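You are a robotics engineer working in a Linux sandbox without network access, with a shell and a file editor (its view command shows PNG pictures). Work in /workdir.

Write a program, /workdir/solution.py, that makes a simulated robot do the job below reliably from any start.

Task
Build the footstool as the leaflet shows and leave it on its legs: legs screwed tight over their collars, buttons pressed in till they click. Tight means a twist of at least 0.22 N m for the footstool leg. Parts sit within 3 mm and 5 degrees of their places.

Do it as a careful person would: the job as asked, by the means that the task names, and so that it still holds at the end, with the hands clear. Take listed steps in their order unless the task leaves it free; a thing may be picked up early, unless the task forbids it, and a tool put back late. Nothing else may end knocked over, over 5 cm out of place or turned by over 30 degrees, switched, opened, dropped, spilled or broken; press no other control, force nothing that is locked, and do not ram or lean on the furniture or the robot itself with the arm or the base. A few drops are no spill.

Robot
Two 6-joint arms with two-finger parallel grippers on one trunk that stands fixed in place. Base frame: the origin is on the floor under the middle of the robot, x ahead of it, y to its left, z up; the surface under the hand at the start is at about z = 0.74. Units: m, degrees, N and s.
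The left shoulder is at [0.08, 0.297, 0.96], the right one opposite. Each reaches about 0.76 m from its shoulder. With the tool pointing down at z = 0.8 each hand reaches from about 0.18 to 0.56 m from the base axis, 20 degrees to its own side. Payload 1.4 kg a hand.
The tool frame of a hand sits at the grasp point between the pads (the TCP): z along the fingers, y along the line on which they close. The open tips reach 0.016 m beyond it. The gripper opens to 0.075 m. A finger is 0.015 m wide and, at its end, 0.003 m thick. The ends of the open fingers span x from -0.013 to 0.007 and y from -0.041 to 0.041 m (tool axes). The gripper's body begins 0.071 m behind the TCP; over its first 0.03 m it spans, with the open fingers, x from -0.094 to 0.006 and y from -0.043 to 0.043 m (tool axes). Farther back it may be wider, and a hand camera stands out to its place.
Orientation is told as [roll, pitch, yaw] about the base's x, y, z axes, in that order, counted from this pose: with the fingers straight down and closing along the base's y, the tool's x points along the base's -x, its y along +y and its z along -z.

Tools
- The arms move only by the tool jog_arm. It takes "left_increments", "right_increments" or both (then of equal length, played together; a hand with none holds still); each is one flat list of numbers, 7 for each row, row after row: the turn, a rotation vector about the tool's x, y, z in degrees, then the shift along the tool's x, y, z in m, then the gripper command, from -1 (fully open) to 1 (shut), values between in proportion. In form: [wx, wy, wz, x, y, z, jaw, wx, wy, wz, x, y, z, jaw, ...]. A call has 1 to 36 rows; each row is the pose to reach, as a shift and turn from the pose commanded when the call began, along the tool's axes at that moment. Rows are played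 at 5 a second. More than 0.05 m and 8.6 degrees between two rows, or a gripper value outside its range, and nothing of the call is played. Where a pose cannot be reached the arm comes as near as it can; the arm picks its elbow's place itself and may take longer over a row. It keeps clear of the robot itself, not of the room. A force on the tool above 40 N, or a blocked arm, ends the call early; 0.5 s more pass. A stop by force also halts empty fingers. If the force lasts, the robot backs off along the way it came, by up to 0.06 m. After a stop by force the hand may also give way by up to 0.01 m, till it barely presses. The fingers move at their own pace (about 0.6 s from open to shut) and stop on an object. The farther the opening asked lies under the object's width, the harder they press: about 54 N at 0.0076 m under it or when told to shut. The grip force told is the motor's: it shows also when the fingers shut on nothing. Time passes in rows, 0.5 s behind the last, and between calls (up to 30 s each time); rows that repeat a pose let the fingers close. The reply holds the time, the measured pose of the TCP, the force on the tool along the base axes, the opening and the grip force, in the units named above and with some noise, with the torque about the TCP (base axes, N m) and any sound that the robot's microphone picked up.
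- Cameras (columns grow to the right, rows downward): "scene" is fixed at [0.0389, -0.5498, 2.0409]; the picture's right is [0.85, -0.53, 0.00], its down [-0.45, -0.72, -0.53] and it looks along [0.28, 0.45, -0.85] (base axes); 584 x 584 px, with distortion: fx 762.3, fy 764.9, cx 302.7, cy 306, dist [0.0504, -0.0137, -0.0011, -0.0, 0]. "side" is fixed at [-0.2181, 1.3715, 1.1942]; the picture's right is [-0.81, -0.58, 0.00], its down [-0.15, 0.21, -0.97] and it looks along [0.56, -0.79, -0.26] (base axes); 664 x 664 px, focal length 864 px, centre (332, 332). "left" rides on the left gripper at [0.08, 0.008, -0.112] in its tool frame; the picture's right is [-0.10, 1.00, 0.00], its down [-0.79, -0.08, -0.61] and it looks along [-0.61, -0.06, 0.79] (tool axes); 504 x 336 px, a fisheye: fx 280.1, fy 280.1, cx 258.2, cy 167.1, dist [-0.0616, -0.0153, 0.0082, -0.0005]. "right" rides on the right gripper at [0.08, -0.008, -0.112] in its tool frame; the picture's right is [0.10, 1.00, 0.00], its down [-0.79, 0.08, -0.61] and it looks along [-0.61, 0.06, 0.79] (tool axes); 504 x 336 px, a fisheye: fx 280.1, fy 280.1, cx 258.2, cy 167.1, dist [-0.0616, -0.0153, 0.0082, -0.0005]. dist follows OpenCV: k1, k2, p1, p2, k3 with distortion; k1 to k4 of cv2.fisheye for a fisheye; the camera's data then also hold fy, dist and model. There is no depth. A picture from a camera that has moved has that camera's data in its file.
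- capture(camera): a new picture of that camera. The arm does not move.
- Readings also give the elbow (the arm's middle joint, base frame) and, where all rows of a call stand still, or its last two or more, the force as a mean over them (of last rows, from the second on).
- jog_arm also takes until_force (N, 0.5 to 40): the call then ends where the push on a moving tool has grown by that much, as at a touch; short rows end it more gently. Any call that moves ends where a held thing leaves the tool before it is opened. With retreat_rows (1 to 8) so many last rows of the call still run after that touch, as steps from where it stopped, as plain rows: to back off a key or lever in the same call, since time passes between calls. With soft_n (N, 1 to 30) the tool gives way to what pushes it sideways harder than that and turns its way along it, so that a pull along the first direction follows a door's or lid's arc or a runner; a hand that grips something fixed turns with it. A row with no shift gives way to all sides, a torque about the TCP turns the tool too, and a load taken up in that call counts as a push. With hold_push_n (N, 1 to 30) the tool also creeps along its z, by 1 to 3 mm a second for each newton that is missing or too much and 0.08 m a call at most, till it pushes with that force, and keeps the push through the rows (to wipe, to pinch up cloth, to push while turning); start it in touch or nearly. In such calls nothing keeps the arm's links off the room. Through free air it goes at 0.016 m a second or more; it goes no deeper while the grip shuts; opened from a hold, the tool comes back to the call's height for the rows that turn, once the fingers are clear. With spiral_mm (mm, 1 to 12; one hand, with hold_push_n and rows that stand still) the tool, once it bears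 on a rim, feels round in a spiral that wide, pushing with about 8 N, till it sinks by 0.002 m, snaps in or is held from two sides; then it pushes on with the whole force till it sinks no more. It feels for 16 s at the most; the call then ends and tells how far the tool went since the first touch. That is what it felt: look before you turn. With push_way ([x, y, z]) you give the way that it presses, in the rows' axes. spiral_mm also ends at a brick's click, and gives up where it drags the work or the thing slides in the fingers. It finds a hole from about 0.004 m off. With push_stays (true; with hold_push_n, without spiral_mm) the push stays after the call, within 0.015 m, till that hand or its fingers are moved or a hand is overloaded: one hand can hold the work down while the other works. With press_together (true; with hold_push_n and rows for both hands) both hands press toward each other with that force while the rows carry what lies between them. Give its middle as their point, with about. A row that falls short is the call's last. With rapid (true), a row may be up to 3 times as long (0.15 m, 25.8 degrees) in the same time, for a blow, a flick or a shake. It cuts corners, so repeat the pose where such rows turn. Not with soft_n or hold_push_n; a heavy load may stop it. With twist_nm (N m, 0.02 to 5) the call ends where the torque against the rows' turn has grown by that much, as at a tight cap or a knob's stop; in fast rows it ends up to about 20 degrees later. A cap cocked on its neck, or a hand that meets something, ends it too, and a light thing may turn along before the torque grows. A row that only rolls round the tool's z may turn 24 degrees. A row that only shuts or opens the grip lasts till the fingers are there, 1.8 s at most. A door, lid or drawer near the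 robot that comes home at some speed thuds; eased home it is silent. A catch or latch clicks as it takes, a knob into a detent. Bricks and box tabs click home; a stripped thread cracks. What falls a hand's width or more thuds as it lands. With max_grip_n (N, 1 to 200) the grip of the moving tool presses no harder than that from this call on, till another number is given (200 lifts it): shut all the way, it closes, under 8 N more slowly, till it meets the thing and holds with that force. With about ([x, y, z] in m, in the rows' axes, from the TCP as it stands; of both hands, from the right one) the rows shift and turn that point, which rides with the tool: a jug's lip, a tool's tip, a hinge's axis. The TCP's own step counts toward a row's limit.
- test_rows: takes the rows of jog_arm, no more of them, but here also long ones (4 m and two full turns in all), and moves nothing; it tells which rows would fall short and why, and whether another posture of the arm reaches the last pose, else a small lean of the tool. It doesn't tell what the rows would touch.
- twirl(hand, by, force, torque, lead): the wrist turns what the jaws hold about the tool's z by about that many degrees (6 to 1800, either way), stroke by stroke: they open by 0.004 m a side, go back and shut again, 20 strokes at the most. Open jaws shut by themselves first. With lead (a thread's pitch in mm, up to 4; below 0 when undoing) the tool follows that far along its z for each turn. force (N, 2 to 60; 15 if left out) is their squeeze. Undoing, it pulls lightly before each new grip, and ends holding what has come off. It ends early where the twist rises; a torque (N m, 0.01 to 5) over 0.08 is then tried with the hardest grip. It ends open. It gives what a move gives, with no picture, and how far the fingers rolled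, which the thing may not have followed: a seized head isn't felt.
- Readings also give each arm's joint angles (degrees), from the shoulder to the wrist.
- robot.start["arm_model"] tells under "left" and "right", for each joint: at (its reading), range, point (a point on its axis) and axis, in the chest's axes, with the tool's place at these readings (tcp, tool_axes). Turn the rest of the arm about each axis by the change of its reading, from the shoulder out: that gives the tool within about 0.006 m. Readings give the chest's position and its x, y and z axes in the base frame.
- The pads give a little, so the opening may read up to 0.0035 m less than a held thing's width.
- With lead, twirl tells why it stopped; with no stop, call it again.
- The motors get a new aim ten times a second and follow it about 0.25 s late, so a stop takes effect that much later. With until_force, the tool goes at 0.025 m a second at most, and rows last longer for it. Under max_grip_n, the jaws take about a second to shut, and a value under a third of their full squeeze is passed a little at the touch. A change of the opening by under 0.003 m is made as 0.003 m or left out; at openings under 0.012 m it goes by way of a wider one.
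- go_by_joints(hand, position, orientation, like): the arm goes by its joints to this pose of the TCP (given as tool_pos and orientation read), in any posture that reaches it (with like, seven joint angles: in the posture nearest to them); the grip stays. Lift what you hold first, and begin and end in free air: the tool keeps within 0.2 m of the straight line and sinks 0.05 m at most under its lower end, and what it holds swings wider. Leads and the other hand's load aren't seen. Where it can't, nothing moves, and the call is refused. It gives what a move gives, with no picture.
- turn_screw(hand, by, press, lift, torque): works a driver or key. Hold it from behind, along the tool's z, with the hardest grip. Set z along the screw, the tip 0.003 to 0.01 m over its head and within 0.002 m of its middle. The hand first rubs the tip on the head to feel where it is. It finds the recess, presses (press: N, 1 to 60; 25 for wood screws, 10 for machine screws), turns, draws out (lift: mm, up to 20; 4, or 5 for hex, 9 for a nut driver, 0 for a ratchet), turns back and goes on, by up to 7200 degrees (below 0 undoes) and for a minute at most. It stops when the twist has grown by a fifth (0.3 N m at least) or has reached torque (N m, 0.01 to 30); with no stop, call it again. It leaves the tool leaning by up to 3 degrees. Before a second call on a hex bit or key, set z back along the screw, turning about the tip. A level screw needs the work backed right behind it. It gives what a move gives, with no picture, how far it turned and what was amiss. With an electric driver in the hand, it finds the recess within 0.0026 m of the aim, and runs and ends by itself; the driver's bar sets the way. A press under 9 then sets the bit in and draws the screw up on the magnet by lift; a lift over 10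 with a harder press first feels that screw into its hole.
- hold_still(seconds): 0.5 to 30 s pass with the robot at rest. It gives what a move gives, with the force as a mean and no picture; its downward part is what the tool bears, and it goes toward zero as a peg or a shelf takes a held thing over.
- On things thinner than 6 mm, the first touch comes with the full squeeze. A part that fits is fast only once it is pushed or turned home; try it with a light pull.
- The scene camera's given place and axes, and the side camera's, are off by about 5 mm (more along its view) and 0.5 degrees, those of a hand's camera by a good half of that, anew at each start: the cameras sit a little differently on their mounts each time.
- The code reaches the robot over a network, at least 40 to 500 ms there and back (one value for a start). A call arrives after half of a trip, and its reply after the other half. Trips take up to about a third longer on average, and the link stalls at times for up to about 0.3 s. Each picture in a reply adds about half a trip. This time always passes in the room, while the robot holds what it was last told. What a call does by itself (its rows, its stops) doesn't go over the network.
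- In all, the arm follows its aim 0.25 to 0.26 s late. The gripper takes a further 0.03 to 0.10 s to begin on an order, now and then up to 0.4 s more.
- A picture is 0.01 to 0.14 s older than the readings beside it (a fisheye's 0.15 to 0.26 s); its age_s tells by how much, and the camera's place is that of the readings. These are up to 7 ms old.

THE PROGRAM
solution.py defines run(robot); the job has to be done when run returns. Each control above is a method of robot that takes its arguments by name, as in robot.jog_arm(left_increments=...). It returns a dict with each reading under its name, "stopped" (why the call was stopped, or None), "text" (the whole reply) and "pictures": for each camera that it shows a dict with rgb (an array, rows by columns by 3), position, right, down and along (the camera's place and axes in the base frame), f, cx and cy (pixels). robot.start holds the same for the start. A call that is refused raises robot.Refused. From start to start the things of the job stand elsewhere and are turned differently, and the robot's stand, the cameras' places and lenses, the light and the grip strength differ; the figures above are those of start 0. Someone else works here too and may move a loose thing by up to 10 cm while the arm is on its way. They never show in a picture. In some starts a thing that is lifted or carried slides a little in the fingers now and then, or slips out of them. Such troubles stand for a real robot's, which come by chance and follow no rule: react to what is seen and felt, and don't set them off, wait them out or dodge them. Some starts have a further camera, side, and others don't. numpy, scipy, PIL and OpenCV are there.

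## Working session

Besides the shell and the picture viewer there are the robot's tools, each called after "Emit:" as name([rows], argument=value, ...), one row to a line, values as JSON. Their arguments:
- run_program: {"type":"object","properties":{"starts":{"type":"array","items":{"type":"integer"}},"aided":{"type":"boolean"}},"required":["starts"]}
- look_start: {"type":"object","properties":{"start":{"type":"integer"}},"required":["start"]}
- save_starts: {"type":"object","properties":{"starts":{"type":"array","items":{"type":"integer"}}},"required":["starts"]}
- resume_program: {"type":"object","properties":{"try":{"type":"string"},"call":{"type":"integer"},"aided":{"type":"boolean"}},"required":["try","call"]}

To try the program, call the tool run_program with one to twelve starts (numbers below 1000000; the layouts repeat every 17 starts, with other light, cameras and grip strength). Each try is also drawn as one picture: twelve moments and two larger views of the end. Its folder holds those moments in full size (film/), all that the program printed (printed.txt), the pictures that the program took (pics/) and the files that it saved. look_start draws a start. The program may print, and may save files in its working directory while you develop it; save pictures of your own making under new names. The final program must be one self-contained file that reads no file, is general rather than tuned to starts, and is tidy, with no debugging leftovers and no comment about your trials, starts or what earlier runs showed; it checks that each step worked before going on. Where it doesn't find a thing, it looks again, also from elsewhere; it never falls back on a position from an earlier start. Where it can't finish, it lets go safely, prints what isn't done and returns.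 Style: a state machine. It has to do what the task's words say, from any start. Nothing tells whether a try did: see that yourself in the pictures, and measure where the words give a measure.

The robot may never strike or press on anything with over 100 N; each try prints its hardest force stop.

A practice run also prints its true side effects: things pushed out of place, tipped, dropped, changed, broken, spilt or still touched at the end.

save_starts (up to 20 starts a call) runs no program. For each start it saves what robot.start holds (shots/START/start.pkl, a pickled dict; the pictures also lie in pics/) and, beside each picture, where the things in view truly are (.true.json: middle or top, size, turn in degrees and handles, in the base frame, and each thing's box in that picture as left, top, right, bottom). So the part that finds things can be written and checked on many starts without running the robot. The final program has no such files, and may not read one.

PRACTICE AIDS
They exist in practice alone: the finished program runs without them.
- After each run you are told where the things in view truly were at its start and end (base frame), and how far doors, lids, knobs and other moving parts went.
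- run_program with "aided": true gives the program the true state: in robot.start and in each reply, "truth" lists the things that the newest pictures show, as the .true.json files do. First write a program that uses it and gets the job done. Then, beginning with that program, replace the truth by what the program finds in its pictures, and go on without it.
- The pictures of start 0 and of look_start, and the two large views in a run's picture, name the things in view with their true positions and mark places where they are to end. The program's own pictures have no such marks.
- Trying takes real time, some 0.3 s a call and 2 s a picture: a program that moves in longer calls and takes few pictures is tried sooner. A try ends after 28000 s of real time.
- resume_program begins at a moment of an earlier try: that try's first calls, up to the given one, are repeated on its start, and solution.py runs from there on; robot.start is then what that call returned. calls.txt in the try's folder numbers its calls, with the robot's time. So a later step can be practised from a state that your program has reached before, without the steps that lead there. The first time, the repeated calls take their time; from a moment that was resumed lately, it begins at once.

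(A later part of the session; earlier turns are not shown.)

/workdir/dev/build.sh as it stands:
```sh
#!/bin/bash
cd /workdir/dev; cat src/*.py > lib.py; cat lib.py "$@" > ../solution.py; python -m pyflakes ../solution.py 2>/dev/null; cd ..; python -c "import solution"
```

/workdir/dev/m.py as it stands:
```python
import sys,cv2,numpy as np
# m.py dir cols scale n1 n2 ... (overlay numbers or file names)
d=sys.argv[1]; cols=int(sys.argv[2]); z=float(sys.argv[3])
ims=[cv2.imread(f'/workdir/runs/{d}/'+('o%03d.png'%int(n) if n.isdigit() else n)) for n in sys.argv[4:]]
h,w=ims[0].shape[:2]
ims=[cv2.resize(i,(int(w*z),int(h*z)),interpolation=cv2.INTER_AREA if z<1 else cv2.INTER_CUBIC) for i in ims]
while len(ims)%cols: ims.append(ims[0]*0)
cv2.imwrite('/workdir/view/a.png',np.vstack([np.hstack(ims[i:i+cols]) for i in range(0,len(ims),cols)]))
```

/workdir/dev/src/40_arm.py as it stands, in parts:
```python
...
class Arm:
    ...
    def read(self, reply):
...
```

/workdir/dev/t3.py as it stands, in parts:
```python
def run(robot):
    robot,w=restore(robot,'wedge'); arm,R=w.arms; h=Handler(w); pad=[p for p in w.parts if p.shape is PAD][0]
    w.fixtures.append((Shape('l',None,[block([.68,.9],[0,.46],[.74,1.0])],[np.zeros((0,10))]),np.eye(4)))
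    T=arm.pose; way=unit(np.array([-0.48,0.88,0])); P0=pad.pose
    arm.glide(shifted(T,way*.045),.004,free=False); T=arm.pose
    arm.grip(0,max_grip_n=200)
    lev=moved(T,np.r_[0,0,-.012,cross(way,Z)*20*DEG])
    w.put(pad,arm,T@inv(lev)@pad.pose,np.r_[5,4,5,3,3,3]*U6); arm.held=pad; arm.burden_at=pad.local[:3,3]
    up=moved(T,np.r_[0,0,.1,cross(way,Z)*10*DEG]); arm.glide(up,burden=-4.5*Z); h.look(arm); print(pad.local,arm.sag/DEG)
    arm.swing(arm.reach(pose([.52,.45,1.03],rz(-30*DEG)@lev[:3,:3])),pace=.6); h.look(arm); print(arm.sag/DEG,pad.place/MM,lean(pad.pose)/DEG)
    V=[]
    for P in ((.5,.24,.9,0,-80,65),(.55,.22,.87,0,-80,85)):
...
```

Emit:
resume_program(try="010_start9", call=50, aided=true)

```text
start 9: the program crashed; ended at 152 s after 15 calls; force stops 0; side effects: stool pad is still touched; picture: runs/013_start9/film.png
truly, at the start (base frame, m): footstool frame middle [0.404, 0.225, 0.762], turned -92.0 degrees; leg collar middle [0.566, 0.254, 0.744], turned 13.0 degrees; leg collar middle [0.657, -0.154, 0.744], turned -11.0 degrees; leg collar middle [0.519, -0.106, 0.744], turned -168.0 degrees; leg collar middle [0.481, -0.272, 0.744], turned -164.0 degrees; footstool slat middle [0.256, 0.32, 0.746], turned 1.0 degrees; footstool slat middle [0.259, 0.105, 0.746], turned 0.0 degrees; footstool pad middle [0.432, 0.586, 0.767], turned 29.0 degrees; footstool leg middle [0.571, 0.041, 0.805], turned 135.0 degrees; footstool leg middle [0.36, -0.307, 0.805], turned 72.0 degrees; footstool leg middle [0.409, -0.005, 0.805], turned -177.0 degrees; footstool leg middle [0.467, -0.176, 0.805], turned -9.0 degrees; footstool button middle [0.538, -0.019, 0.751], turned -105.0 degrees; footstool button middle [0.592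, -0.16, 0.751], turned 142.0 degrees; footstool button middle [0.295, -0.267, 0.751], turned -93.0 degrees; footstool button middle [0.405, 0.047, 0.751], turned 78.0 degrees
truly, at the end (base frame, m): footstool frame middle [0.404, 0.225, 0.762], turned -92.0 degrees; leg collar middle [0.566, 0.254, 0.744], turned 13.0 degrees; leg collar middle [0.657, -0.154, 0.744], turned -11.0 degrees; leg collar middle [0.519, -0.106, 0.744], turned -168.0 degrees; leg collar middle [0.481, -0.272, 0.744], turned -164.0 degrees; footstool slat middle [0.256, 0.32, 0.746], turned 1.0 degrees; footstool slat middle [0.259, 0.105, 0.746], turned 0.0 degrees; footstool pad middle [0.523, 0.545, 1.043], turned 0.0 degrees; footstool leg middle [0.571, 0.041, 0.805], turned 135.0 degrees; footstool leg middle [0.36, -0.307, 0.805], turned 72.0 degrees; footstool leg middle [0.409, -0.005, 0.805], turned -177.0 degrees; footstool leg middle [0.467, -0.176, 0.805], turned -9.0 degrees; footstool button middle [0.538, -0.019, 0.751], turned -105.0 degrees; footstool button middle [0.592, -0.16, 0.751], turned 142.0 degrees; footstool button middle [0.295, -0.267, 0.751], turned -93.0 degrees; footstool button middle [0.405, 0.047, 0.751], turned 78.0 degrees
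see 1  hand corr [ 0.36 -0.38  0.28  0.07 -0.06 -0.06] pad:0.93/4
[[ 0.93 -0.37 -0.03 -0.04]
 [ 0.02 -0.04  1.   -0.  ]
 [-0.37 -0.93 -0.03 -0.09]
 [ 0.    0.    0.    1.  ]] [-0.06  0.56 -1.38  1.13  1.22  1.11]
see 2  hand corr [ 0.06 -0.21  0.01 -0.   -0.   -0.02] pad:0.86/1
[-0.07 -0.15 -0.53  0.28  0.42  0.26] [ 519.31  544.82 1028.01] 2.836690435216699
see 3  hand corr [-0.31  0.03 -0.38 -0.05  0.08  0.02] !pad:0.19/-1
[ 519.31  544.82 1028.01] 2.836690435216699 [{'name': 'footstool pad', 'centre': [0.523, 0.545, 1.043], 'size': [0.3, 0.22, 0.055], 'yaw': 0.0, 'tilt': 11, 'foot_top_z': [0.992, 1.094]}]
see 4  hand corr [-0.1   0.08  1.57  0.14 -0.17  0.05] !pad:0.11/-1
[ 519.32  544.84 1028.01] 2.839554119083628 [{'name': 'footstool pad', 'centre': [0.523, 0.545, 1.043], 'size': [0.3, 0.22, 0.055], 'yaw': 0.0, 'tilt': 11, 'foot_top_z': [0.992, 1.094]}]
Traceback (most recent call last):
  File "solution.py", line 1581, in run
    R.swing(*Space(w,R).route(PARK*[-1,1,1,1,1,1],.075))
             ~~~~~~~~~~~~~~~~^^^^^^^^^^^^^^^^^^^^^^^^^^
  File "solution.py", line 1348, in route
    raise Trouble(f"the {arm.side} arm finds no free way")
<run_path>.Trouble: the right arm finds no free way
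```

```bash
cd /workdir; python dev/m.py 013_start9 2 0.72 2 3 4
```

```text
(no output)
```

View /workdir/view/a.png

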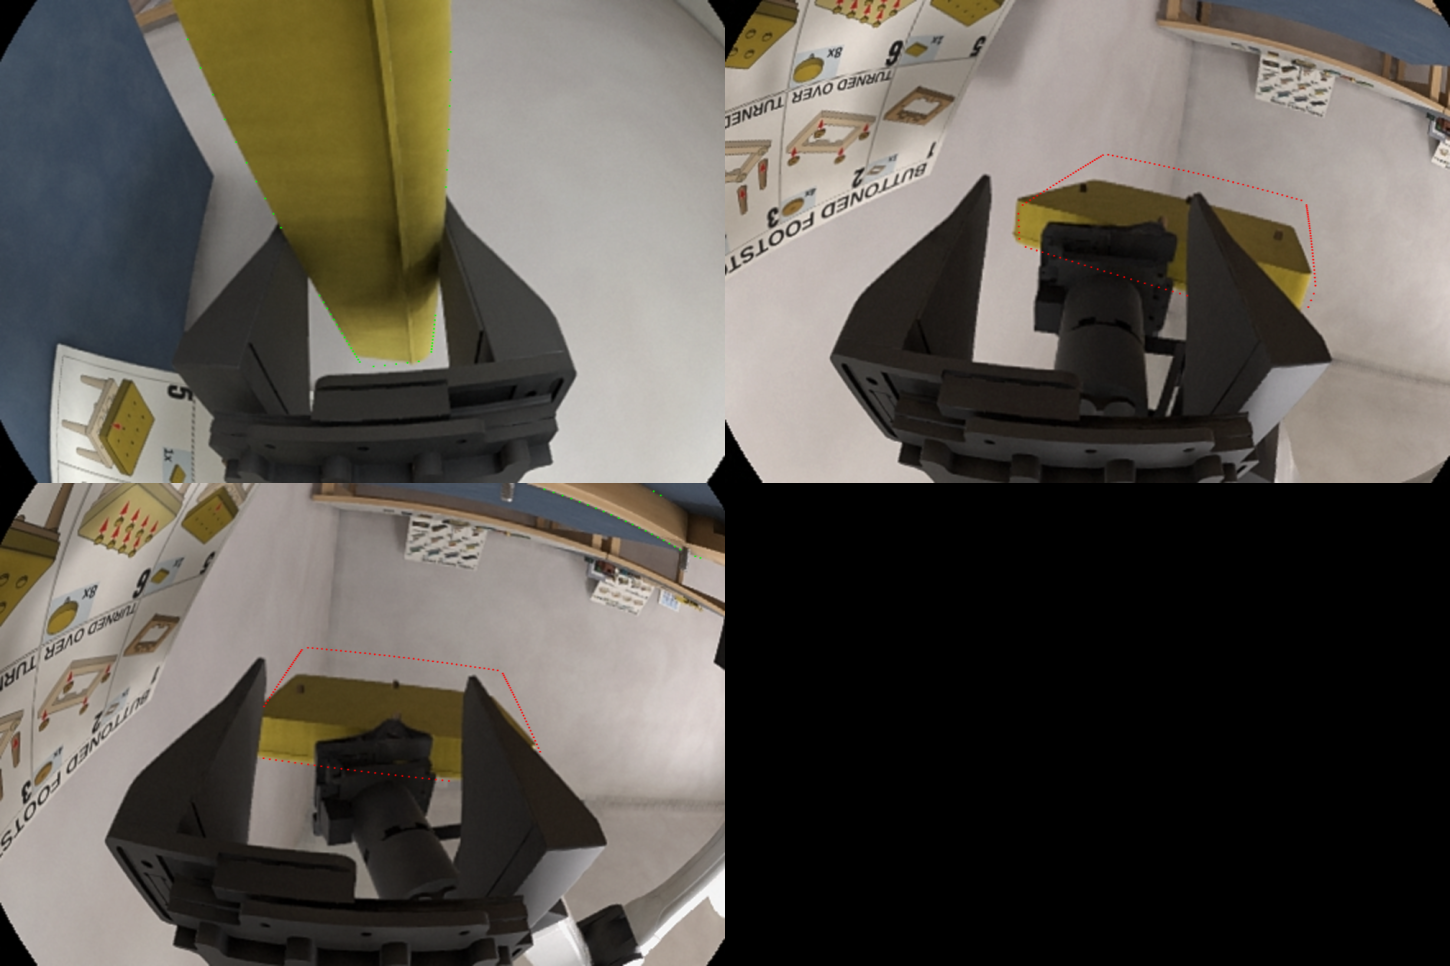

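```bash
cd /workdir/dev; python - <<'E'
s=open('t3.py').read()
open('t_pad.py','w').write(s)
a=s.index("    T=arm.pose; way"); b=s.index("    b=min(")
s=(s[:a]+s[b:]).replace("'wedge'","'s23'")
open('t3.py','w').write(s)
E
./build.sh t_common.py t3.py
```

```text
(no output)
```

Emit:
resume_program(try="006_start9", call=36, aided=true)

```text
start 9: the program ran to its end; ended at 179 s after 50 calls; force stops 0; side effects: none; picture: runs/014_start9/film.png
truly, at the start (base frame, m): footstool frame middle [0.404, 0.225, 0.762], turned -92.0 degrees; leg collar middle [0.566, 0.254, 0.744], turned 13.0 degrees; leg collar middle [0.657, -0.154, 0.744], turned -11.0 degrees; leg collar middle [0.519, -0.106, 0.744], turned -168.0 degrees; leg collar middle [0.481, -0.272, 0.744], turned -164.0 degrees; footstool slat middle [0.256, 0.32, 0.746], turned 1.0 degrees; footstool slat middle [0.259, 0.105, 0.746], turned 0.0 degrees; footstool pad middle [0.432, 0.586, 0.767], turned 29.0 degrees; footstool leg middle [0.571, 0.041, 0.805], turned 135.0 degrees; footstool leg middle [0.36, -0.307, 0.805], turned 72.0 degrees; footstool leg middle [0.409, -0.005, 0.805], turned -177.0 degrees; footstool leg middle [0.467, -0.176, 0.805], turned -9.0 degrees; footstool button middle [0.538, -0.019, 0.751], turned -105.0 degrees; footstool button middle [0.592, -0.16, 0.751], turned 142.0 degrees; footstool button middle [0.295, -0.267, 0.751], turned -93.0 degrees; footstool button middle [0.405, 0.047, 0.751], turned 78.0 degrees
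truly, at the end (base frame, m): footstool frame middle [0.404, 0.225, 0.762], turned -92.0 degrees; leg collar middle [0.566, 0.254, 0.744], turned 13.0 degrees; leg collar middle [0.657, -0.154, 0.744], turned -11.0 degrees; leg collar middle [0.519, -0.106, 0.744], turned -168.0 degrees; leg collar middle [0.481, -0.272, 0.744], turned -164.0 degrees; footstool slat middle [0.256, 0.32, 0.746], turned 1.0 degrees; footstool slat middle [0.259, 0.105, 0.746], turned 0.0 degrees; footstool pad middle [0.432, 0.587, 0.767], turned 29.0 degrees; footstool leg middle [0.571, 0.041, 0.805], turned 135.0 degrees; footstool leg middle [0.36, -0.307, 0.805], turned 72.0 degrees; footstool leg middle [0.409, -0.005, 0.805], turned -177.0 degrees; footstool leg middle [0.467, -0.176, 0.805], turned -9.0 degrees; footstool button middle [0.538, -0.019, 0.751], turned -105.0 degrees; footstool button middle [0.592, -0.16, 0.751], turned 142.0 degrees; footstool button middle [0.295, -0.267, 0.751], turned -93.0 degrees; footstool button middle [0.367, 0.505, 0.795], turned -118.0 degrees
e [ -0.08   0.04 -13.24]
  nudge [-2.74  1.36 -2.  ]
  nudge [-1.67  1.08 -1.68]
  nudge [ 0.58 -0.22 -0.88]
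grasp miss [ 0.58 -0.22 -0.88]
grip 0.025 12.7
see 2  hand corr [ 0.1  -0.27 -0.   -0.08  0.01 -0.08] but:0.93/5
see 3  hand corr [-0.3   0.55  0.37  0.2   0.02  0.19] but:0.96/3
see 4  hand corr [-0.05 -0.11  0.01  0.03  0.03 -0.03] but:0.96/2
see 5  hand corr [ 0.19 -0.06  0.11 -0.03 -0.07  0.01] but:0.89/1
in hand [ -3.38   0.17 -12.22] lean 0.5052743079694627
  nudge [ -0.07  -0.77 -19.37]
  nudge [  1.63   0.16 -18.44]
  nudge [  1.68   0.18 -17.52]
  nudge [ -0.57  -1.01 -17.8 ]
  nudge [  1.45   0.55 -16.36]
SAVED button at call 63
down [-0.33 -0.18  5.69] [ 0.3 -0.2  1.6]
see 6  hand corr [-0.17  0.11  0.21  0.02  0.01  0.02] but:0.93/1
wig [-0.31 -0.05  3.64] [ 1.7 -1.4  4. ]
see 7  hand corr [ 0.24 -0.22  0.   -0.04 -0.03 -0.06] but:0.93/1
see 8  hand corr [-0.55  0.28 -0.03  0.01  0.06  0.09] 
[-0.25 -0.93  3.09]
  nudge [  3.68   0.46 -18.52]
  nudge [ -1.17  -0.95 -19.57]
  nudge [  1.19   1.36 -19.28]
  nudge [  0.17   0.97 -19.58]
  nudge [  0.15   0.86 -19.86]
0 [-0.57 -1.51 -4.8 ] [ 0. -1.  3.] {'stopped': None, 'time': 166.2} [{'name': 'footstool button', 'centre': [0.367, 0.505, 0.796], 'size': [0.026, 0.026, 0.022], 'yaw': -117.0, 'tilt': 0, 'foot_top_z': [0.785, 0.807]}]
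5 [-0.28 -1.94 -4.07] [-1.1 -1.2  7.3] {'stopped': None, 'time': 168.0} [{'name': 'footstool button', 'centre': [0.367, 0.506, 0.796], 'size': [0.026, 0.026, 0.022], 'yaw': -117.0, 'tilt': 1, 'foot_top_z': [0.785, 0.807]}]
10 [-0.21 -2.32 -3.17] [-1.3  0.1 14. ] {'stopped': None, 'time': 169.8, 'heard': 'snap'} [{'name': 'footstool button', 'centre': [0.367, 0.505, 0.795], 'size': [0.026, 0.026, 0.022], 'yaw': -117.0, 'tilt': 0, 'foot_top_z': [0.784, 0.806]}]
15 [-0.23 -2.21 -3.02] [-0.7 -1.  19. ] {'stopped': None, 'time': 171.4} [{'name': 'footstool button', 'centre': [0.367, 0.505, 0.795], 'size': [0.026, 0.026, 0.022], 'yaw': -117.0, 'tilt': 0, 'foot_top_z': [0.784, 0.806]}]
20 [2.41 4.16 0.79] [-1.6 -1.4 23.2] {'stopped': None, 'time': 173.0} [{'name': 'footstool button', 'centre': [0.366, 0.5, 0.793], 'size': [0.026, 0.026, 0.022], 'yaw': -118.0, 'tilt': 6, 'foot_top_z': [0.78, 0.805]}]
25 [2.93 4.67 3.26] [-1.  -1.9 24.9] {'stopped': None, 'time': 174.8} [{'name': 'footstool button', 'centre': [0.366, 0.5, 0.793], 'size': [0.026, 0.026, 0.022], 'yaw': -118.0, 'tilt': 6, 'foot_top_z': [0.78, 0.805]}]
see 9  hand corr [ 0.4  -0.14  0.21 -0.02 -0.07 -0.07]
```

```bash
cd /workdir && wc -l dev/src/*.py dev/*.py && cat dev/build.sh && cat dev/src/00_head.py dev/src/05_parts.py
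```

```text
   253 dev/src/00_head.py
   227 dev/src/05_parts.py
   148 dev/src/10_view.py
   200 dev/src/20_belief.py
   143 dev/src/25_trace.py
    79 dev/src/30_world.py
   180 dev/src/40_arm.py
   118 dev/src/50_plan.py
   139 dev/src/60_handle.py
    27 dev/an1.py
    30 dev/an2.py
    97 dev/an3.py
    51 dev/an4.py
    82 dev/cam.py
    44 dev/dims.py
    58 dev/kin.py
  1487 dev/lib.py
     8 dev/m.py
    11 dev/mont.py
    22 dev/mosaic.py
    41 dev/off.py
    21 dev/t1.py
    30 dev/t2.py
    18 dev/t3.py
    79 dev/t_common.py
    32 dev/t_pad.py
    39 dev/t_survey.py
    15 dev/tmp.py
     4 dev/tmp2.py
    19 dev/truth.py
  3702 total
#!/bin/bash
cd /workdir/dev; cat src/*.py > lib.py; cat lib.py "$@" > ../solution.py; python -m pyflakes ../solution.py 2>/dev/null; cd ..; python -c "import solution"
"""Builds the buttoned footstool: collars, legs, turn over, slats, pad, buttons.

Poses are 4 x 4 matrices in the base frame. A hand's frame sits at the grasp point
and equals the base's axes when the fingers point down: x away from its camera,
y along the line on which the fingers close, z toward the wrist.
"""
import os

os.environ.setdefault("OMP_NUM_THREADS", "1")
os.environ.setdefault("OPENBLAS_NUM_THREADS", "1")

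import cv2
import numpy as np
from scipy.sparse.csgraph import dijkstra
from scipy.spatial.distance import cdist
from scipy.spatial.transform import Rotation

cv2.setNumThreads(1)

DEG = np.pi / 180
MM = 1e-3
TABLE = 0.74
OPEN = 0.075
X, Y, Z = np.eye(3)


class Trouble(Exception):
    """A step did not work out; the job looks again and goes on from what it sees."""


# ---------------------------------------------------------------- geometry

def turn(axis, angle):
    """Rotation matrices about the x, y or z axis (0, 1, 2) for one angle or many."""
    c, s = np.cos(angle), np.sin(angle)
    i, j = (axis + 1) % 3, (axis + 2) % 3
    R = np.zeros(np.shape(angle) + (3, 3))
    R[..., axis, axis] = 1
    R[..., i, i] = R[..., j, j] = c
    R[..., j, i], R[..., i, j] = s, -s
    return R


def rx(angle):
    return turn(0, angle)


def ry(angle):
    return turn(1, angle)


def rz(angle):
    return turn(2, angle)


def rot(vector):
    return cv2.Rodrigues(np.array(vector, float))[0]


def rotvec(R):
    return Rotation.from_matrix(R).as_rotvec()


def norm(v):
    return np.sqrt(np.sum(np.square(v), -1))


def unit(v):
    return v / (norm(v)[..., None] + 1e-12)


def cross(a, b):
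    a, b = np.asarray(a), np.asarray(b)
    return a[..., [1, 2, 0]] * b[..., [2, 0, 1]] - a[..., [2, 0, 1]] * b[..., [1, 2, 0]]


def wrap(angle, period=2 * np.pi):
    return (angle + period / 2) % period - period / 2


def pose(p=(0, 0, 0), R=np.eye(3)):
    T = np.zeros(np.broadcast_shapes(np.shape(p)[:-1], np.shape(R)[:-2]) + (4, 4))
    T[..., :3, :3], T[..., :3, 3], T[..., 3, 3] = R, p, 1
    return T


def inv(T):
    return np.linalg.inv(T)


def carry(T, points):
    """Points of a frame, seen from outside it."""
    return np.asarray(points, float) @ T[:3, :3].T + T[:3, 3]


def shifted(T, by):
    return pose(T[..., :3, 3] + by, T[..., :3, :3])


def moved(T, twist):
    """The pose shifted by twist[:3] and turned about its own origin by twist[3:]."""
    return pose(T[:3, 3] + twist[:3], rot(twist[3:]) @ T[:3, :3])


def gap(A, B):
    """The twist that takes pose A to pose B."""
    return np.r_[B[:3, 3] - A[:3, 3], rotvec(B[:3, :3] @ A[:3, :3].T)]


def lever(arm):
    """Matrix that refers a twist to a point that lies this far from its own."""
    A = np.eye(6)
    A[:3, 3:] = cross(np.eye(3), arm).T
    return A


def heading(T):
    return np.arctan2(T[1, 0], T[0, 0])


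def lean(T):
    return np.arccos(np.clip(T[..., 2, 2], -1, 1))


# ---------------------------------------------------------------- the arms as drawn

SIDE = {"left": 1.0, "right": -1.0}
ROOT = {name: np.array([0.06, 0.3 * sign, 0.96]) for name, sign in SIDE.items()}
LINKS = np.array([[0.02, 0, 0], [0, 0, 0.264], [0.245, 0, 0.06], [0, 0, -0.074],
                  [0, 0, 0], [-0.044, 0, -0.1663]])
JOINT_AXES = (2, 1, 1, 1, 0, 2)
JOINT_LOW = np.array([-140, -80, -66, -172, -83, -113]) * DEG
JOINT_HIGH = np.array([140, 113, 78, -5, 83, 113]) * DEG
TOOL_AXES = np.array([-1.0, 1.0, -1.0])


def chain(side, q):
    """Hand pose, and each joint's place, axis and link rotation, for one posture or many."""
    q = np.asarray(q, float)
    p = np.broadcast_to(ROOT[side], q.shape[:-1] + (3,))
    R = np.eye(3)
    places, axes, links = [], [], []
    for j, axis in enumerate(JOINT_AXES):
        R = R @ turn(axis, q[..., j])
        places.append(p)
        axes.append(R[..., axis])
        links.append(R)
        p = p + R @ LINKS[j]
    return pose(p, R), np.stack(places, -2), np.stack(axes, -2), np.stack(links, -3)


def forward(side, q):
    return chain(side, q)[0]


def jacobian(side, q, point=None):
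    T, places, axes, _ = chain(side, q)
    point = T[:3, 3] if point is None else point
    return np.vstack([cross(axes, point - places).T, axes.T])


def inverse(side, T):
    """Elbow-up joint angles for one hand pose or many; NaN where it is too far."""
    R = T[..., :3, :3]
    w = T[..., :3, 3] - R @ LINKS[5] - ROOT[side]
    swing = np.arctan2(w[..., 1], w[..., 0])
    M = rz(-swing) @ R
    pitch = np.arctan2(M[..., 0, 2], M[..., 2, 2])
    out = np.hypot(w[..., 0], w[..., 1]) - LINKS[0, 0] - LINKS[3, 2] * np.sin(pitch)
    up = w[..., 2] - LINKS[3, 2] * np.cos(pitch)
    upper, fore = norm(LINKS[1]), norm(LINKS[2])
    k = (out ** 2 + up ** 2 - upper ** 2 - fore ** 2) / (2 * upper * fore)
    bend = np.arccos(np.where(np.abs(k) <= 1, k, np.nan))
    shoulder = np.arctan2(out, up) - np.arctan2(fore * np.sin(bend), upper + fore * k)
    elbow = bend - np.arctan2(LINKS[2, 0], LINKS[2, 2])
    return np.stack([swing, shoulder, elbow, pitch - shoulder - elbow,
                     np.arcsin(np.clip(-M[..., 1, 2], -1, 1)),
                     np.arctan2(M[..., 1, 0], M[..., 1, 1])], -1)


def joint_room(q):
    """How far a posture keeps from the nearest joint limit; below zero if out of reach."""
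    return np.nan_to_num(np.minimum(q - JOINT_LOW, JOINT_HIGH - q).min(-1), nan=-1.0)


def weight_torques(side, q):
    """Roughly what the arm's own weight puts on each joint, in N m."""
    T, p, axes, _ = chain(side, q)
    torque = np.zeros(6)
    for mass, centre, joints in ((1.5, (p[1] + p[2]) / 2, 2), (1.0, (p[2] + p[3]) / 2, 3),
                                 (0.45, (p[3] + p[4]) / 2, 4), (0.4, p[4], 5),
                                 (0.7, p[4] - 0.07 * T[:3, 2], 6)):
        moment = cross(centre - p[:joints], -9.81 * mass * Z)
        torque[:joints] += np.sum(moment * axes[:joints], 1)
    return torque


# ---------------------------------------------------------------- the arms as they are

class Errors:
    """How an arm and its camera differ from their readings: values found from pictures."""

    ZERO, FLEX, PLAY, HANG = slice(0, 6), slice(6, 12), slice(12, 18), slice(18, 24)
    STRAY, STAND, MOUNT = slice(24, 30), slice(30, 36), slice(36, 42)
    SIZE = 42
    USUAL = np.r_[np.zeros(6), 0, 0.04, 0.02, 0.6, 0.7, 0, -0.1, -0.07, -0.04, -0.04, -0.1, -0.13,
                  0, 0, 0, 0.1, 0.2, 0, np.zeros(6), 0, 0, 0, 0, -0.7, 0, np.zeros(6)] * DEG
    SPREAD = np.r_[np.r_[0.8, 1.2, 2, 3, 3, 3, 0.001, 0.05, 0.15, 0.4, 0.5, 0.001, [0.06] * 6,
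                         0.001, 0.04, 0.001, 0.12, 0.2, 0.001,
                         0.06, 0.06, 0.06, 0.1, 0.12, 0.15] * DEG,
                   [7 * MM] * 3, np.r_[0.5, 0.6, 0.1] * DEG,
                   [2.5 * MM] * 3, [0.3 * DEG] * 3]

    def __init__(self, side, mount):
        self.side = side
        self.drawn_mount = mount
        self.values, self.spread = self.USUAL.copy(), self.SPREAD.copy()
        self.last_seen = np.zeros(6)

    def correct(self, step):
        self.values = self.values + step

    def joint_effects(self, q, slack, load):
        torque = weight_torques(self.side, q) + load
        return np.hstack([np.eye(6), np.diag(torque), np.diag(slack),
                          np.diag(np.tanh(torque / 0.15)), np.eye(6)])

    def stand(self):
        root = pose(ROOT[self.side])
        return moved(root, self.values[self.STAND]) @ inv(root)

    def mount(self):
        return moved(self.drawn_mount, self.values[self.MOUNT])

    def joints(self, q, slack, load=0.0):
        return q + self.joint_effects(q, slack, load) @ self.values[:30]

    def readings(self, posture, slack, load):
        q = posture - self.values[self.ZERO]
        return q + posture - self.joints(q, slack, load)

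    def hand(self, q, slack, load=0.0):
        return self.stand() @ forward(self.side, self.joints(q, slack, load))

    def camera(self, q, slack, load=0.0):
        """The camera's pose, and the twist that each value gives it."""
        hand = self.hand(q, slack, load)
        camera = hand @ self.mount()
        eye = camera[:3, 3]
        effects = np.hstack([jacobian(self.side, self.joints(q, slack, load), eye)
                             @ self.joint_effects(q, slack, load),
                             lever(eye - ROOT[self.side]), np.kron(np.eye(2), hand[:3, :3])])
        return camera, effects


# ---------------------------------------------------------------- the parts

class Solid:
    """A convex body, given by its faces and a ball that holds it."""

    def __init__(self, corners, normals):
        self.corners = np.asarray(corners, float)
        self.normals = unit(np.asarray(normals, float))
        self.levels = (self.corners @ self.normals.T).max(0)
        self.middle = self.corners.mean(0)
        self.radius = norm(self.corners - self.middle).max()

    def distance(self, P):
        return (P @ self.normals.T - self.levels).max(-1)

    def hides(self, eye, P, margin):
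        """Whether the lines from the eye to the points pass through the body."""
        start = self.normals @ eye - self.levels - margin
        slope = (P - eye) @ self.normals.T
        at = -start / np.where(np.abs(slope) < 1e-9, 1e-9, slope)
        enter = np.where(slope <= -1e-9, at, 0).max(-1)
        leave = np.where(slope > -1e-9, at, 1).min(-1)
        return np.maximum(enter, 0) < np.minimum(leave, 1 - (2 * MM + 3 * max(margin, 0)) / norm(P - eye))


def ring(count):
    angle = (np.arange(count) + 0.5) * 2 * np.pi / count
    return np.stack([np.cos(angle), np.sin(angle), np.zeros(count)], 1)


def grid(xs, ys, zs):
    return np.stack(np.meshgrid(xs, ys, zs, indexing="ij"), -1).reshape(-1, 3).astype(float)


def block(xs, ys, zs):
    ways = grid([-1, 0, 1], [-1, 0, 1], [-1, 0, 1])
    return Solid(grid(xs, ys, zs), ways[norm(ways) > 0])


def cone(low, high, r_low, r_high, at=(0, 0, 0)):
    round_ = ring(20)
    return Solid(np.vstack([round_ * r_low + low * Z, round_ * r_high + high * Z]) + at,
                 np.vstack([round_ + Z * (r_low - r_high) / (high - low), Z, -Z]))


def edge(points, face, other_face, rounding=0.0):
    """Points of an edge, a row each: place, the normals of the two faces, radius of rounding."""
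    points = np.asarray(points, float)
    return np.hstack([points, np.broadcast_to(face, points.shape),
                      np.broadcast_to(other_face, points.shape), np.full((len(points), 1), rounding)])


def straight(a, b, face, other_face, rounding=0.0, step=0.007):
    count = max(2, int(norm(np.subtract(b, a)) / step))
    return edge(np.linspace(a, b, 2 * count + 1)[1::2], face, other_face, rounding)


def rim(radius, z, face, count=40, rounding=0.0):
    return edge(ring(count) * radius + z * Z, face, ring(count), rounding)


def block_edges(xs, ys, zs, rounding=0.0, step=0.007):
    ends = np.array([xs, ys, zs]) + [rounding, -rounding]
    rows = []
    for i, j, k in ((0, 1, 2), (1, 2, 0), (2, 0, 1)):
        for m, n in np.ndindex(2, 2):
            line = np.zeros((2, 3))
            line[:, i], line[:, j], line[:, k] = ends[i], ends[j, m], ends[k, n]
            rows.append(straight(*line, np.eye(3)[j] * (2 * m - 1), np.eye(3)[k] * (2 * n - 1),
                                 rounding, step))
    return np.vstack(rows)


class Shape:
    """What a kind of part looks like and what room it takes."""

    def __init__(self, name, colour, solids, edges, holes=(), hole_radius=0.0, taper=None):
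        self.name, self.colour, self.solids, self.edges = name, colour, solids, np.vstack(edges)
        self.holes, self.hole_radius = np.array(holes, float).reshape(-1, 3), hole_radius
        self.taper = taper
        self.corners = np.vstack([solid.corners for solid in solids])
        self.radius = norm(self.corners).max()
        self.skin = self.skin_points()

    def skin_points(self):
        """A few points along the edges and sides, to stand for the part while it is carried."""
        P, a, b, rounding = np.split(self.edges, [3, 6, 9], 1)
        P = P + (a + b) * rounding
        if self.taper:
            low, high, r_low, r_high = self.taper
            return np.vstack(np.linspace(ring(8) * r_low + low * Z, ring(8) * r_high + high * Z, 6))
        return P[::3]

    def distance(self, P):
        return np.min([solid.distance(P) for solid in self.solids], 0)

    def outline(self, eye):
        """The edge points that face an eye, the way across each edge, and which lie on the contour."""
        P, a, b, rounding = np.split(self.edges, [3, 6, 9], 1)
        sight = unit(eye - P)
        front_a, front_b = np.sum(a * sight, 1), np.sum(b * sight, 1)
        contour = (front_a > 0) != (front_b > 0)
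        crease = (np.minimum(front_a, front_b) > 0.2) & (rounding[:, 0] < 1.5 * MM)
        if self.colour == "brass":
            contour, crease = front_a > 0.1, False
        out = unit(cross(cross(a, b), sight))
        out *= np.sign(np.sum(out * (b if self.colour == "brass" else a + b), 1))[:, None]
        shown = contour | crease
        P = P + np.where(contour[:, None], out, unit(a + b)) * rounding
        P, out, contour = P[shown], out[shown], contour[shown]
        if self.taper:
            low, high, r_low, r_high = self.taper
            slope = (r_high - r_low) / (high - low)
            k = (r_low + slope * (eye[2] - low)) / (norm(eye[:2]) + 1e-9)
            if abs(k) < 0.9:
                z = np.linspace(low, high, 41)[1::2, None]
                for angle in np.arctan2(eye[1], eye[0]) + np.arccos(k) * np.array([1, -1]):
                    way = rz(angle)[:, 0]
                    P = np.vstack([P, way * (r_low + slope * (z - low)) + z * Z])
                    out = np.vstack([out, np.tile(unit(way - slope * Z), (len(z), 1))])
                    contour = np.r_[contour, np.ones(len(z), bool)]
        return P, out, contour


def both(half):
    return [-half, half]


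# The frame's own z points up when the stool stands on its legs.
FRAME_HALF = 0.0125
BOLT_LENGTH = 0.02
BOLTS = grid(both(0.118), both(0.078), [-FRAME_HALF])
NOTCH_X, NOTCH_HALF, NOTCH_END, NOTCH_FLOOR = 0.05, 0.0205, 0.0805, 0.0005


def frame_shape():
    thick, bevel = both(FRAME_HALF), 0.8 * MM
    x, y, z = 0.1 + bevel, 0.06 + bevel, FRAME_HALF - bevel
    solids = [block([s * 0.1, s * 0.14], both(0.1), thick) for s in (1, -1)]
    edges = [block_edges(both(0.1403), both(0.1003), thick, bevel)]
    inner, outer = NOTCH_X - NOTCH_HALF, NOTCH_X + NOTCH_HALF
    for s in (1, -1):
        solids += [block(both(0.14), [s * 0.06, s * 0.1], [-FRAME_HALF, NOTCH_FLOOR]),
                   block(both(0.14), [s * NOTCH_END, s * 0.1], thick)]
        edges.append(straight([-0.1, s * y, -z], [0.1, s * y, -z], -Z, -s * Y, bevel))
        for up in (1, -1):
            edges.append(straight([s * x, -0.06, up * z], [s * x, 0.06, up * z], up * Z, -s * X, bevel))
        for a, b in ((-0.1, -outer), (-inner, inner), (outer, 0.1)):
            solids.append(block([a, b], [s * 0.06, s * 0.1], thick))
            edges.append(straight([a, s * y, z], [b, s * y, z], Z, -s * Y, bevel))
    solids += [cone(-BOLT_LENGTH, 0, 0.004, 0.004, bolt) for bolt in BOLTS]
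    return Shape("frame", "wood", solids, edges)


def slab(name, colour, x, y, z, rounding, **more):
    return Shape(name, colour, [block(both(x), both(y), both(z))],
                 [block_edges(both(x), both(y), both(z), rounding)], **more)


FRAME = frame_shape()
SLAT = slab("slat", "wood", 0.02, 0.08, 0.0055, 1.2 * MM)
PAD = slab("pad", "yellow", 0.1495, 0.11, 0.0235, 0.005, hole_radius=0.0045,
           holes=grid(np.linspace(-0.095, 0.095, 4), both(0.04), [0.0235]))
RACK = slab("button rack", "walnut", 0.0532, 0.0985, 0.009, 1.2 * MM)
COLLAR = Shape("collar", "brass", [cone(-0.004, 0.004, 0.021, 0.021)],
               [rim(0.0211, 0.004, Z), rim(0.0211, -0.004, -Z)])
LEG = Shape("leg", "wood", [cone(-0.065, 0.065, 0.02, 0.0125)],
            [rim(0.0168, -0.062, -Z, 28, 0.003), rim(0.0095, 0.0623, Z, 28, 0.003)],
            taper=(-0.065, 0.065, 0.02, 0.0125))
BUTTON = Shape("button", "yellow", [cone(-0.004, 0.004, 0.013, 0.013), cone(-0.018, 0, 0.003, 0.003)],
               [rim(0.0111, 0.0, Z, 40, 0.002), rim(0.0109, -0.002, -Z, 40, 0.002)])


class Part:
    """A thing on the table. Its pose is its own, or counted from the part or hand that bears it."""

    def __init__(self, shape, T):
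        self.shape, self.local, self.bearer = shape, T, None
        self.misses = 0

    def base(self):
        return np.eye(4) if self.bearer is None else self.bearer.pose

    @property
    def pose(self):
        return self.base() @ self.local

    @property
    def place(self):
        return self.pose[:3, 3]

    def correct(self, step):
        if step.any():
            self.local = moved(self.local, step)

    def __repr__(self):
        return f"{self.shape.name} at {np.round(self.place, 3).tolist()}"


# ---------------------------------------------------------------- the gripper as its camera sees it

# In mm, for the left hand fully open; the right hand is its mirror image.
FINGER_LINES = (
    (-1, [[-7.5, -37.5, -13.1], [-1.3, -37.5, -16.5], [8.5, -37.5, -10.8], [19, -37.5, 2.7],
          [27.4, -37.5, 14.8], [46, -37.5, 43.8]]),
    (-1, [[-7, -39.7, -14.1], [-7, -44.5, 12.2], [-7, -62.2, 56.4], [-7, -62.1, 61.8], [42.9, -61.1, 63]]),
    (1, [[-8.2, 37.5, -11.2], [-0.4, 37.5, -14.7], [10, 37.5, -9], [25.8, 37.5, 9], [36.1, 37.5, 33.8]]),
    (1, [[-7, 40, -13.1], [-7, 45, 12.8], [-7, 60.2, 50.6], [-7, 60.4, 71.1], [47.5, 65.6, 67]]),
    (1, [[-7, 24.7, 64.2], [-7, 5.7, 64.3], [-7, 3, 65.3]]),
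    (0, [[-0.2, -37, 71.1], [-0.8, -21.1, 71.1], [0.7, 1.4, 71.1]]))
GRIPPER_PATCHES = (
    (-1, FINGER_LINES[0][1] + [[60, -37.5, 66]] + FINGER_LINES[1][1][::-1]),
    (-1, [[-13.8, -37.5, 66.9], [-7.5, -37.5, -13.1]] + FINGER_LINES[1][1]),
    (1, FINGER_LINES[2][1] + [[60, 37.5, 66]] + FINGER_LINES[3][1][::-1]),
    (1, [[-16.9, 37.5, 71.2], [-8.2, 37.5, -11.2]] + FINGER_LINES[3][1]),
    (1, [[-7, 2.5, 64], [-7, 60, 64], [20, 60, 80], [20, 2.5, 80]]),
    (0, [[-1, -40, 71], [-1, 50, 71], [20, 72, 100], [20, 72, 130], [20, -60, 130], [20, -60, 100]]))


def on_gripper(side, opening, finger, corners, step, closed=False):
    """Points along a line on the gripper, in the hand's frame."""
    corners = np.array(corners + corners[:1] * closed) * MM
    points = np.vstack([np.linspace(a, b, int(norm(b - a) / step) + 1, endpoint=False)
                        for a, b in zip(corners, corners[1:])] + [corners[-1]])
    return (points + Y * finger * (opening - OPEN) / 2) * [1, SIDE[side], 1]
```

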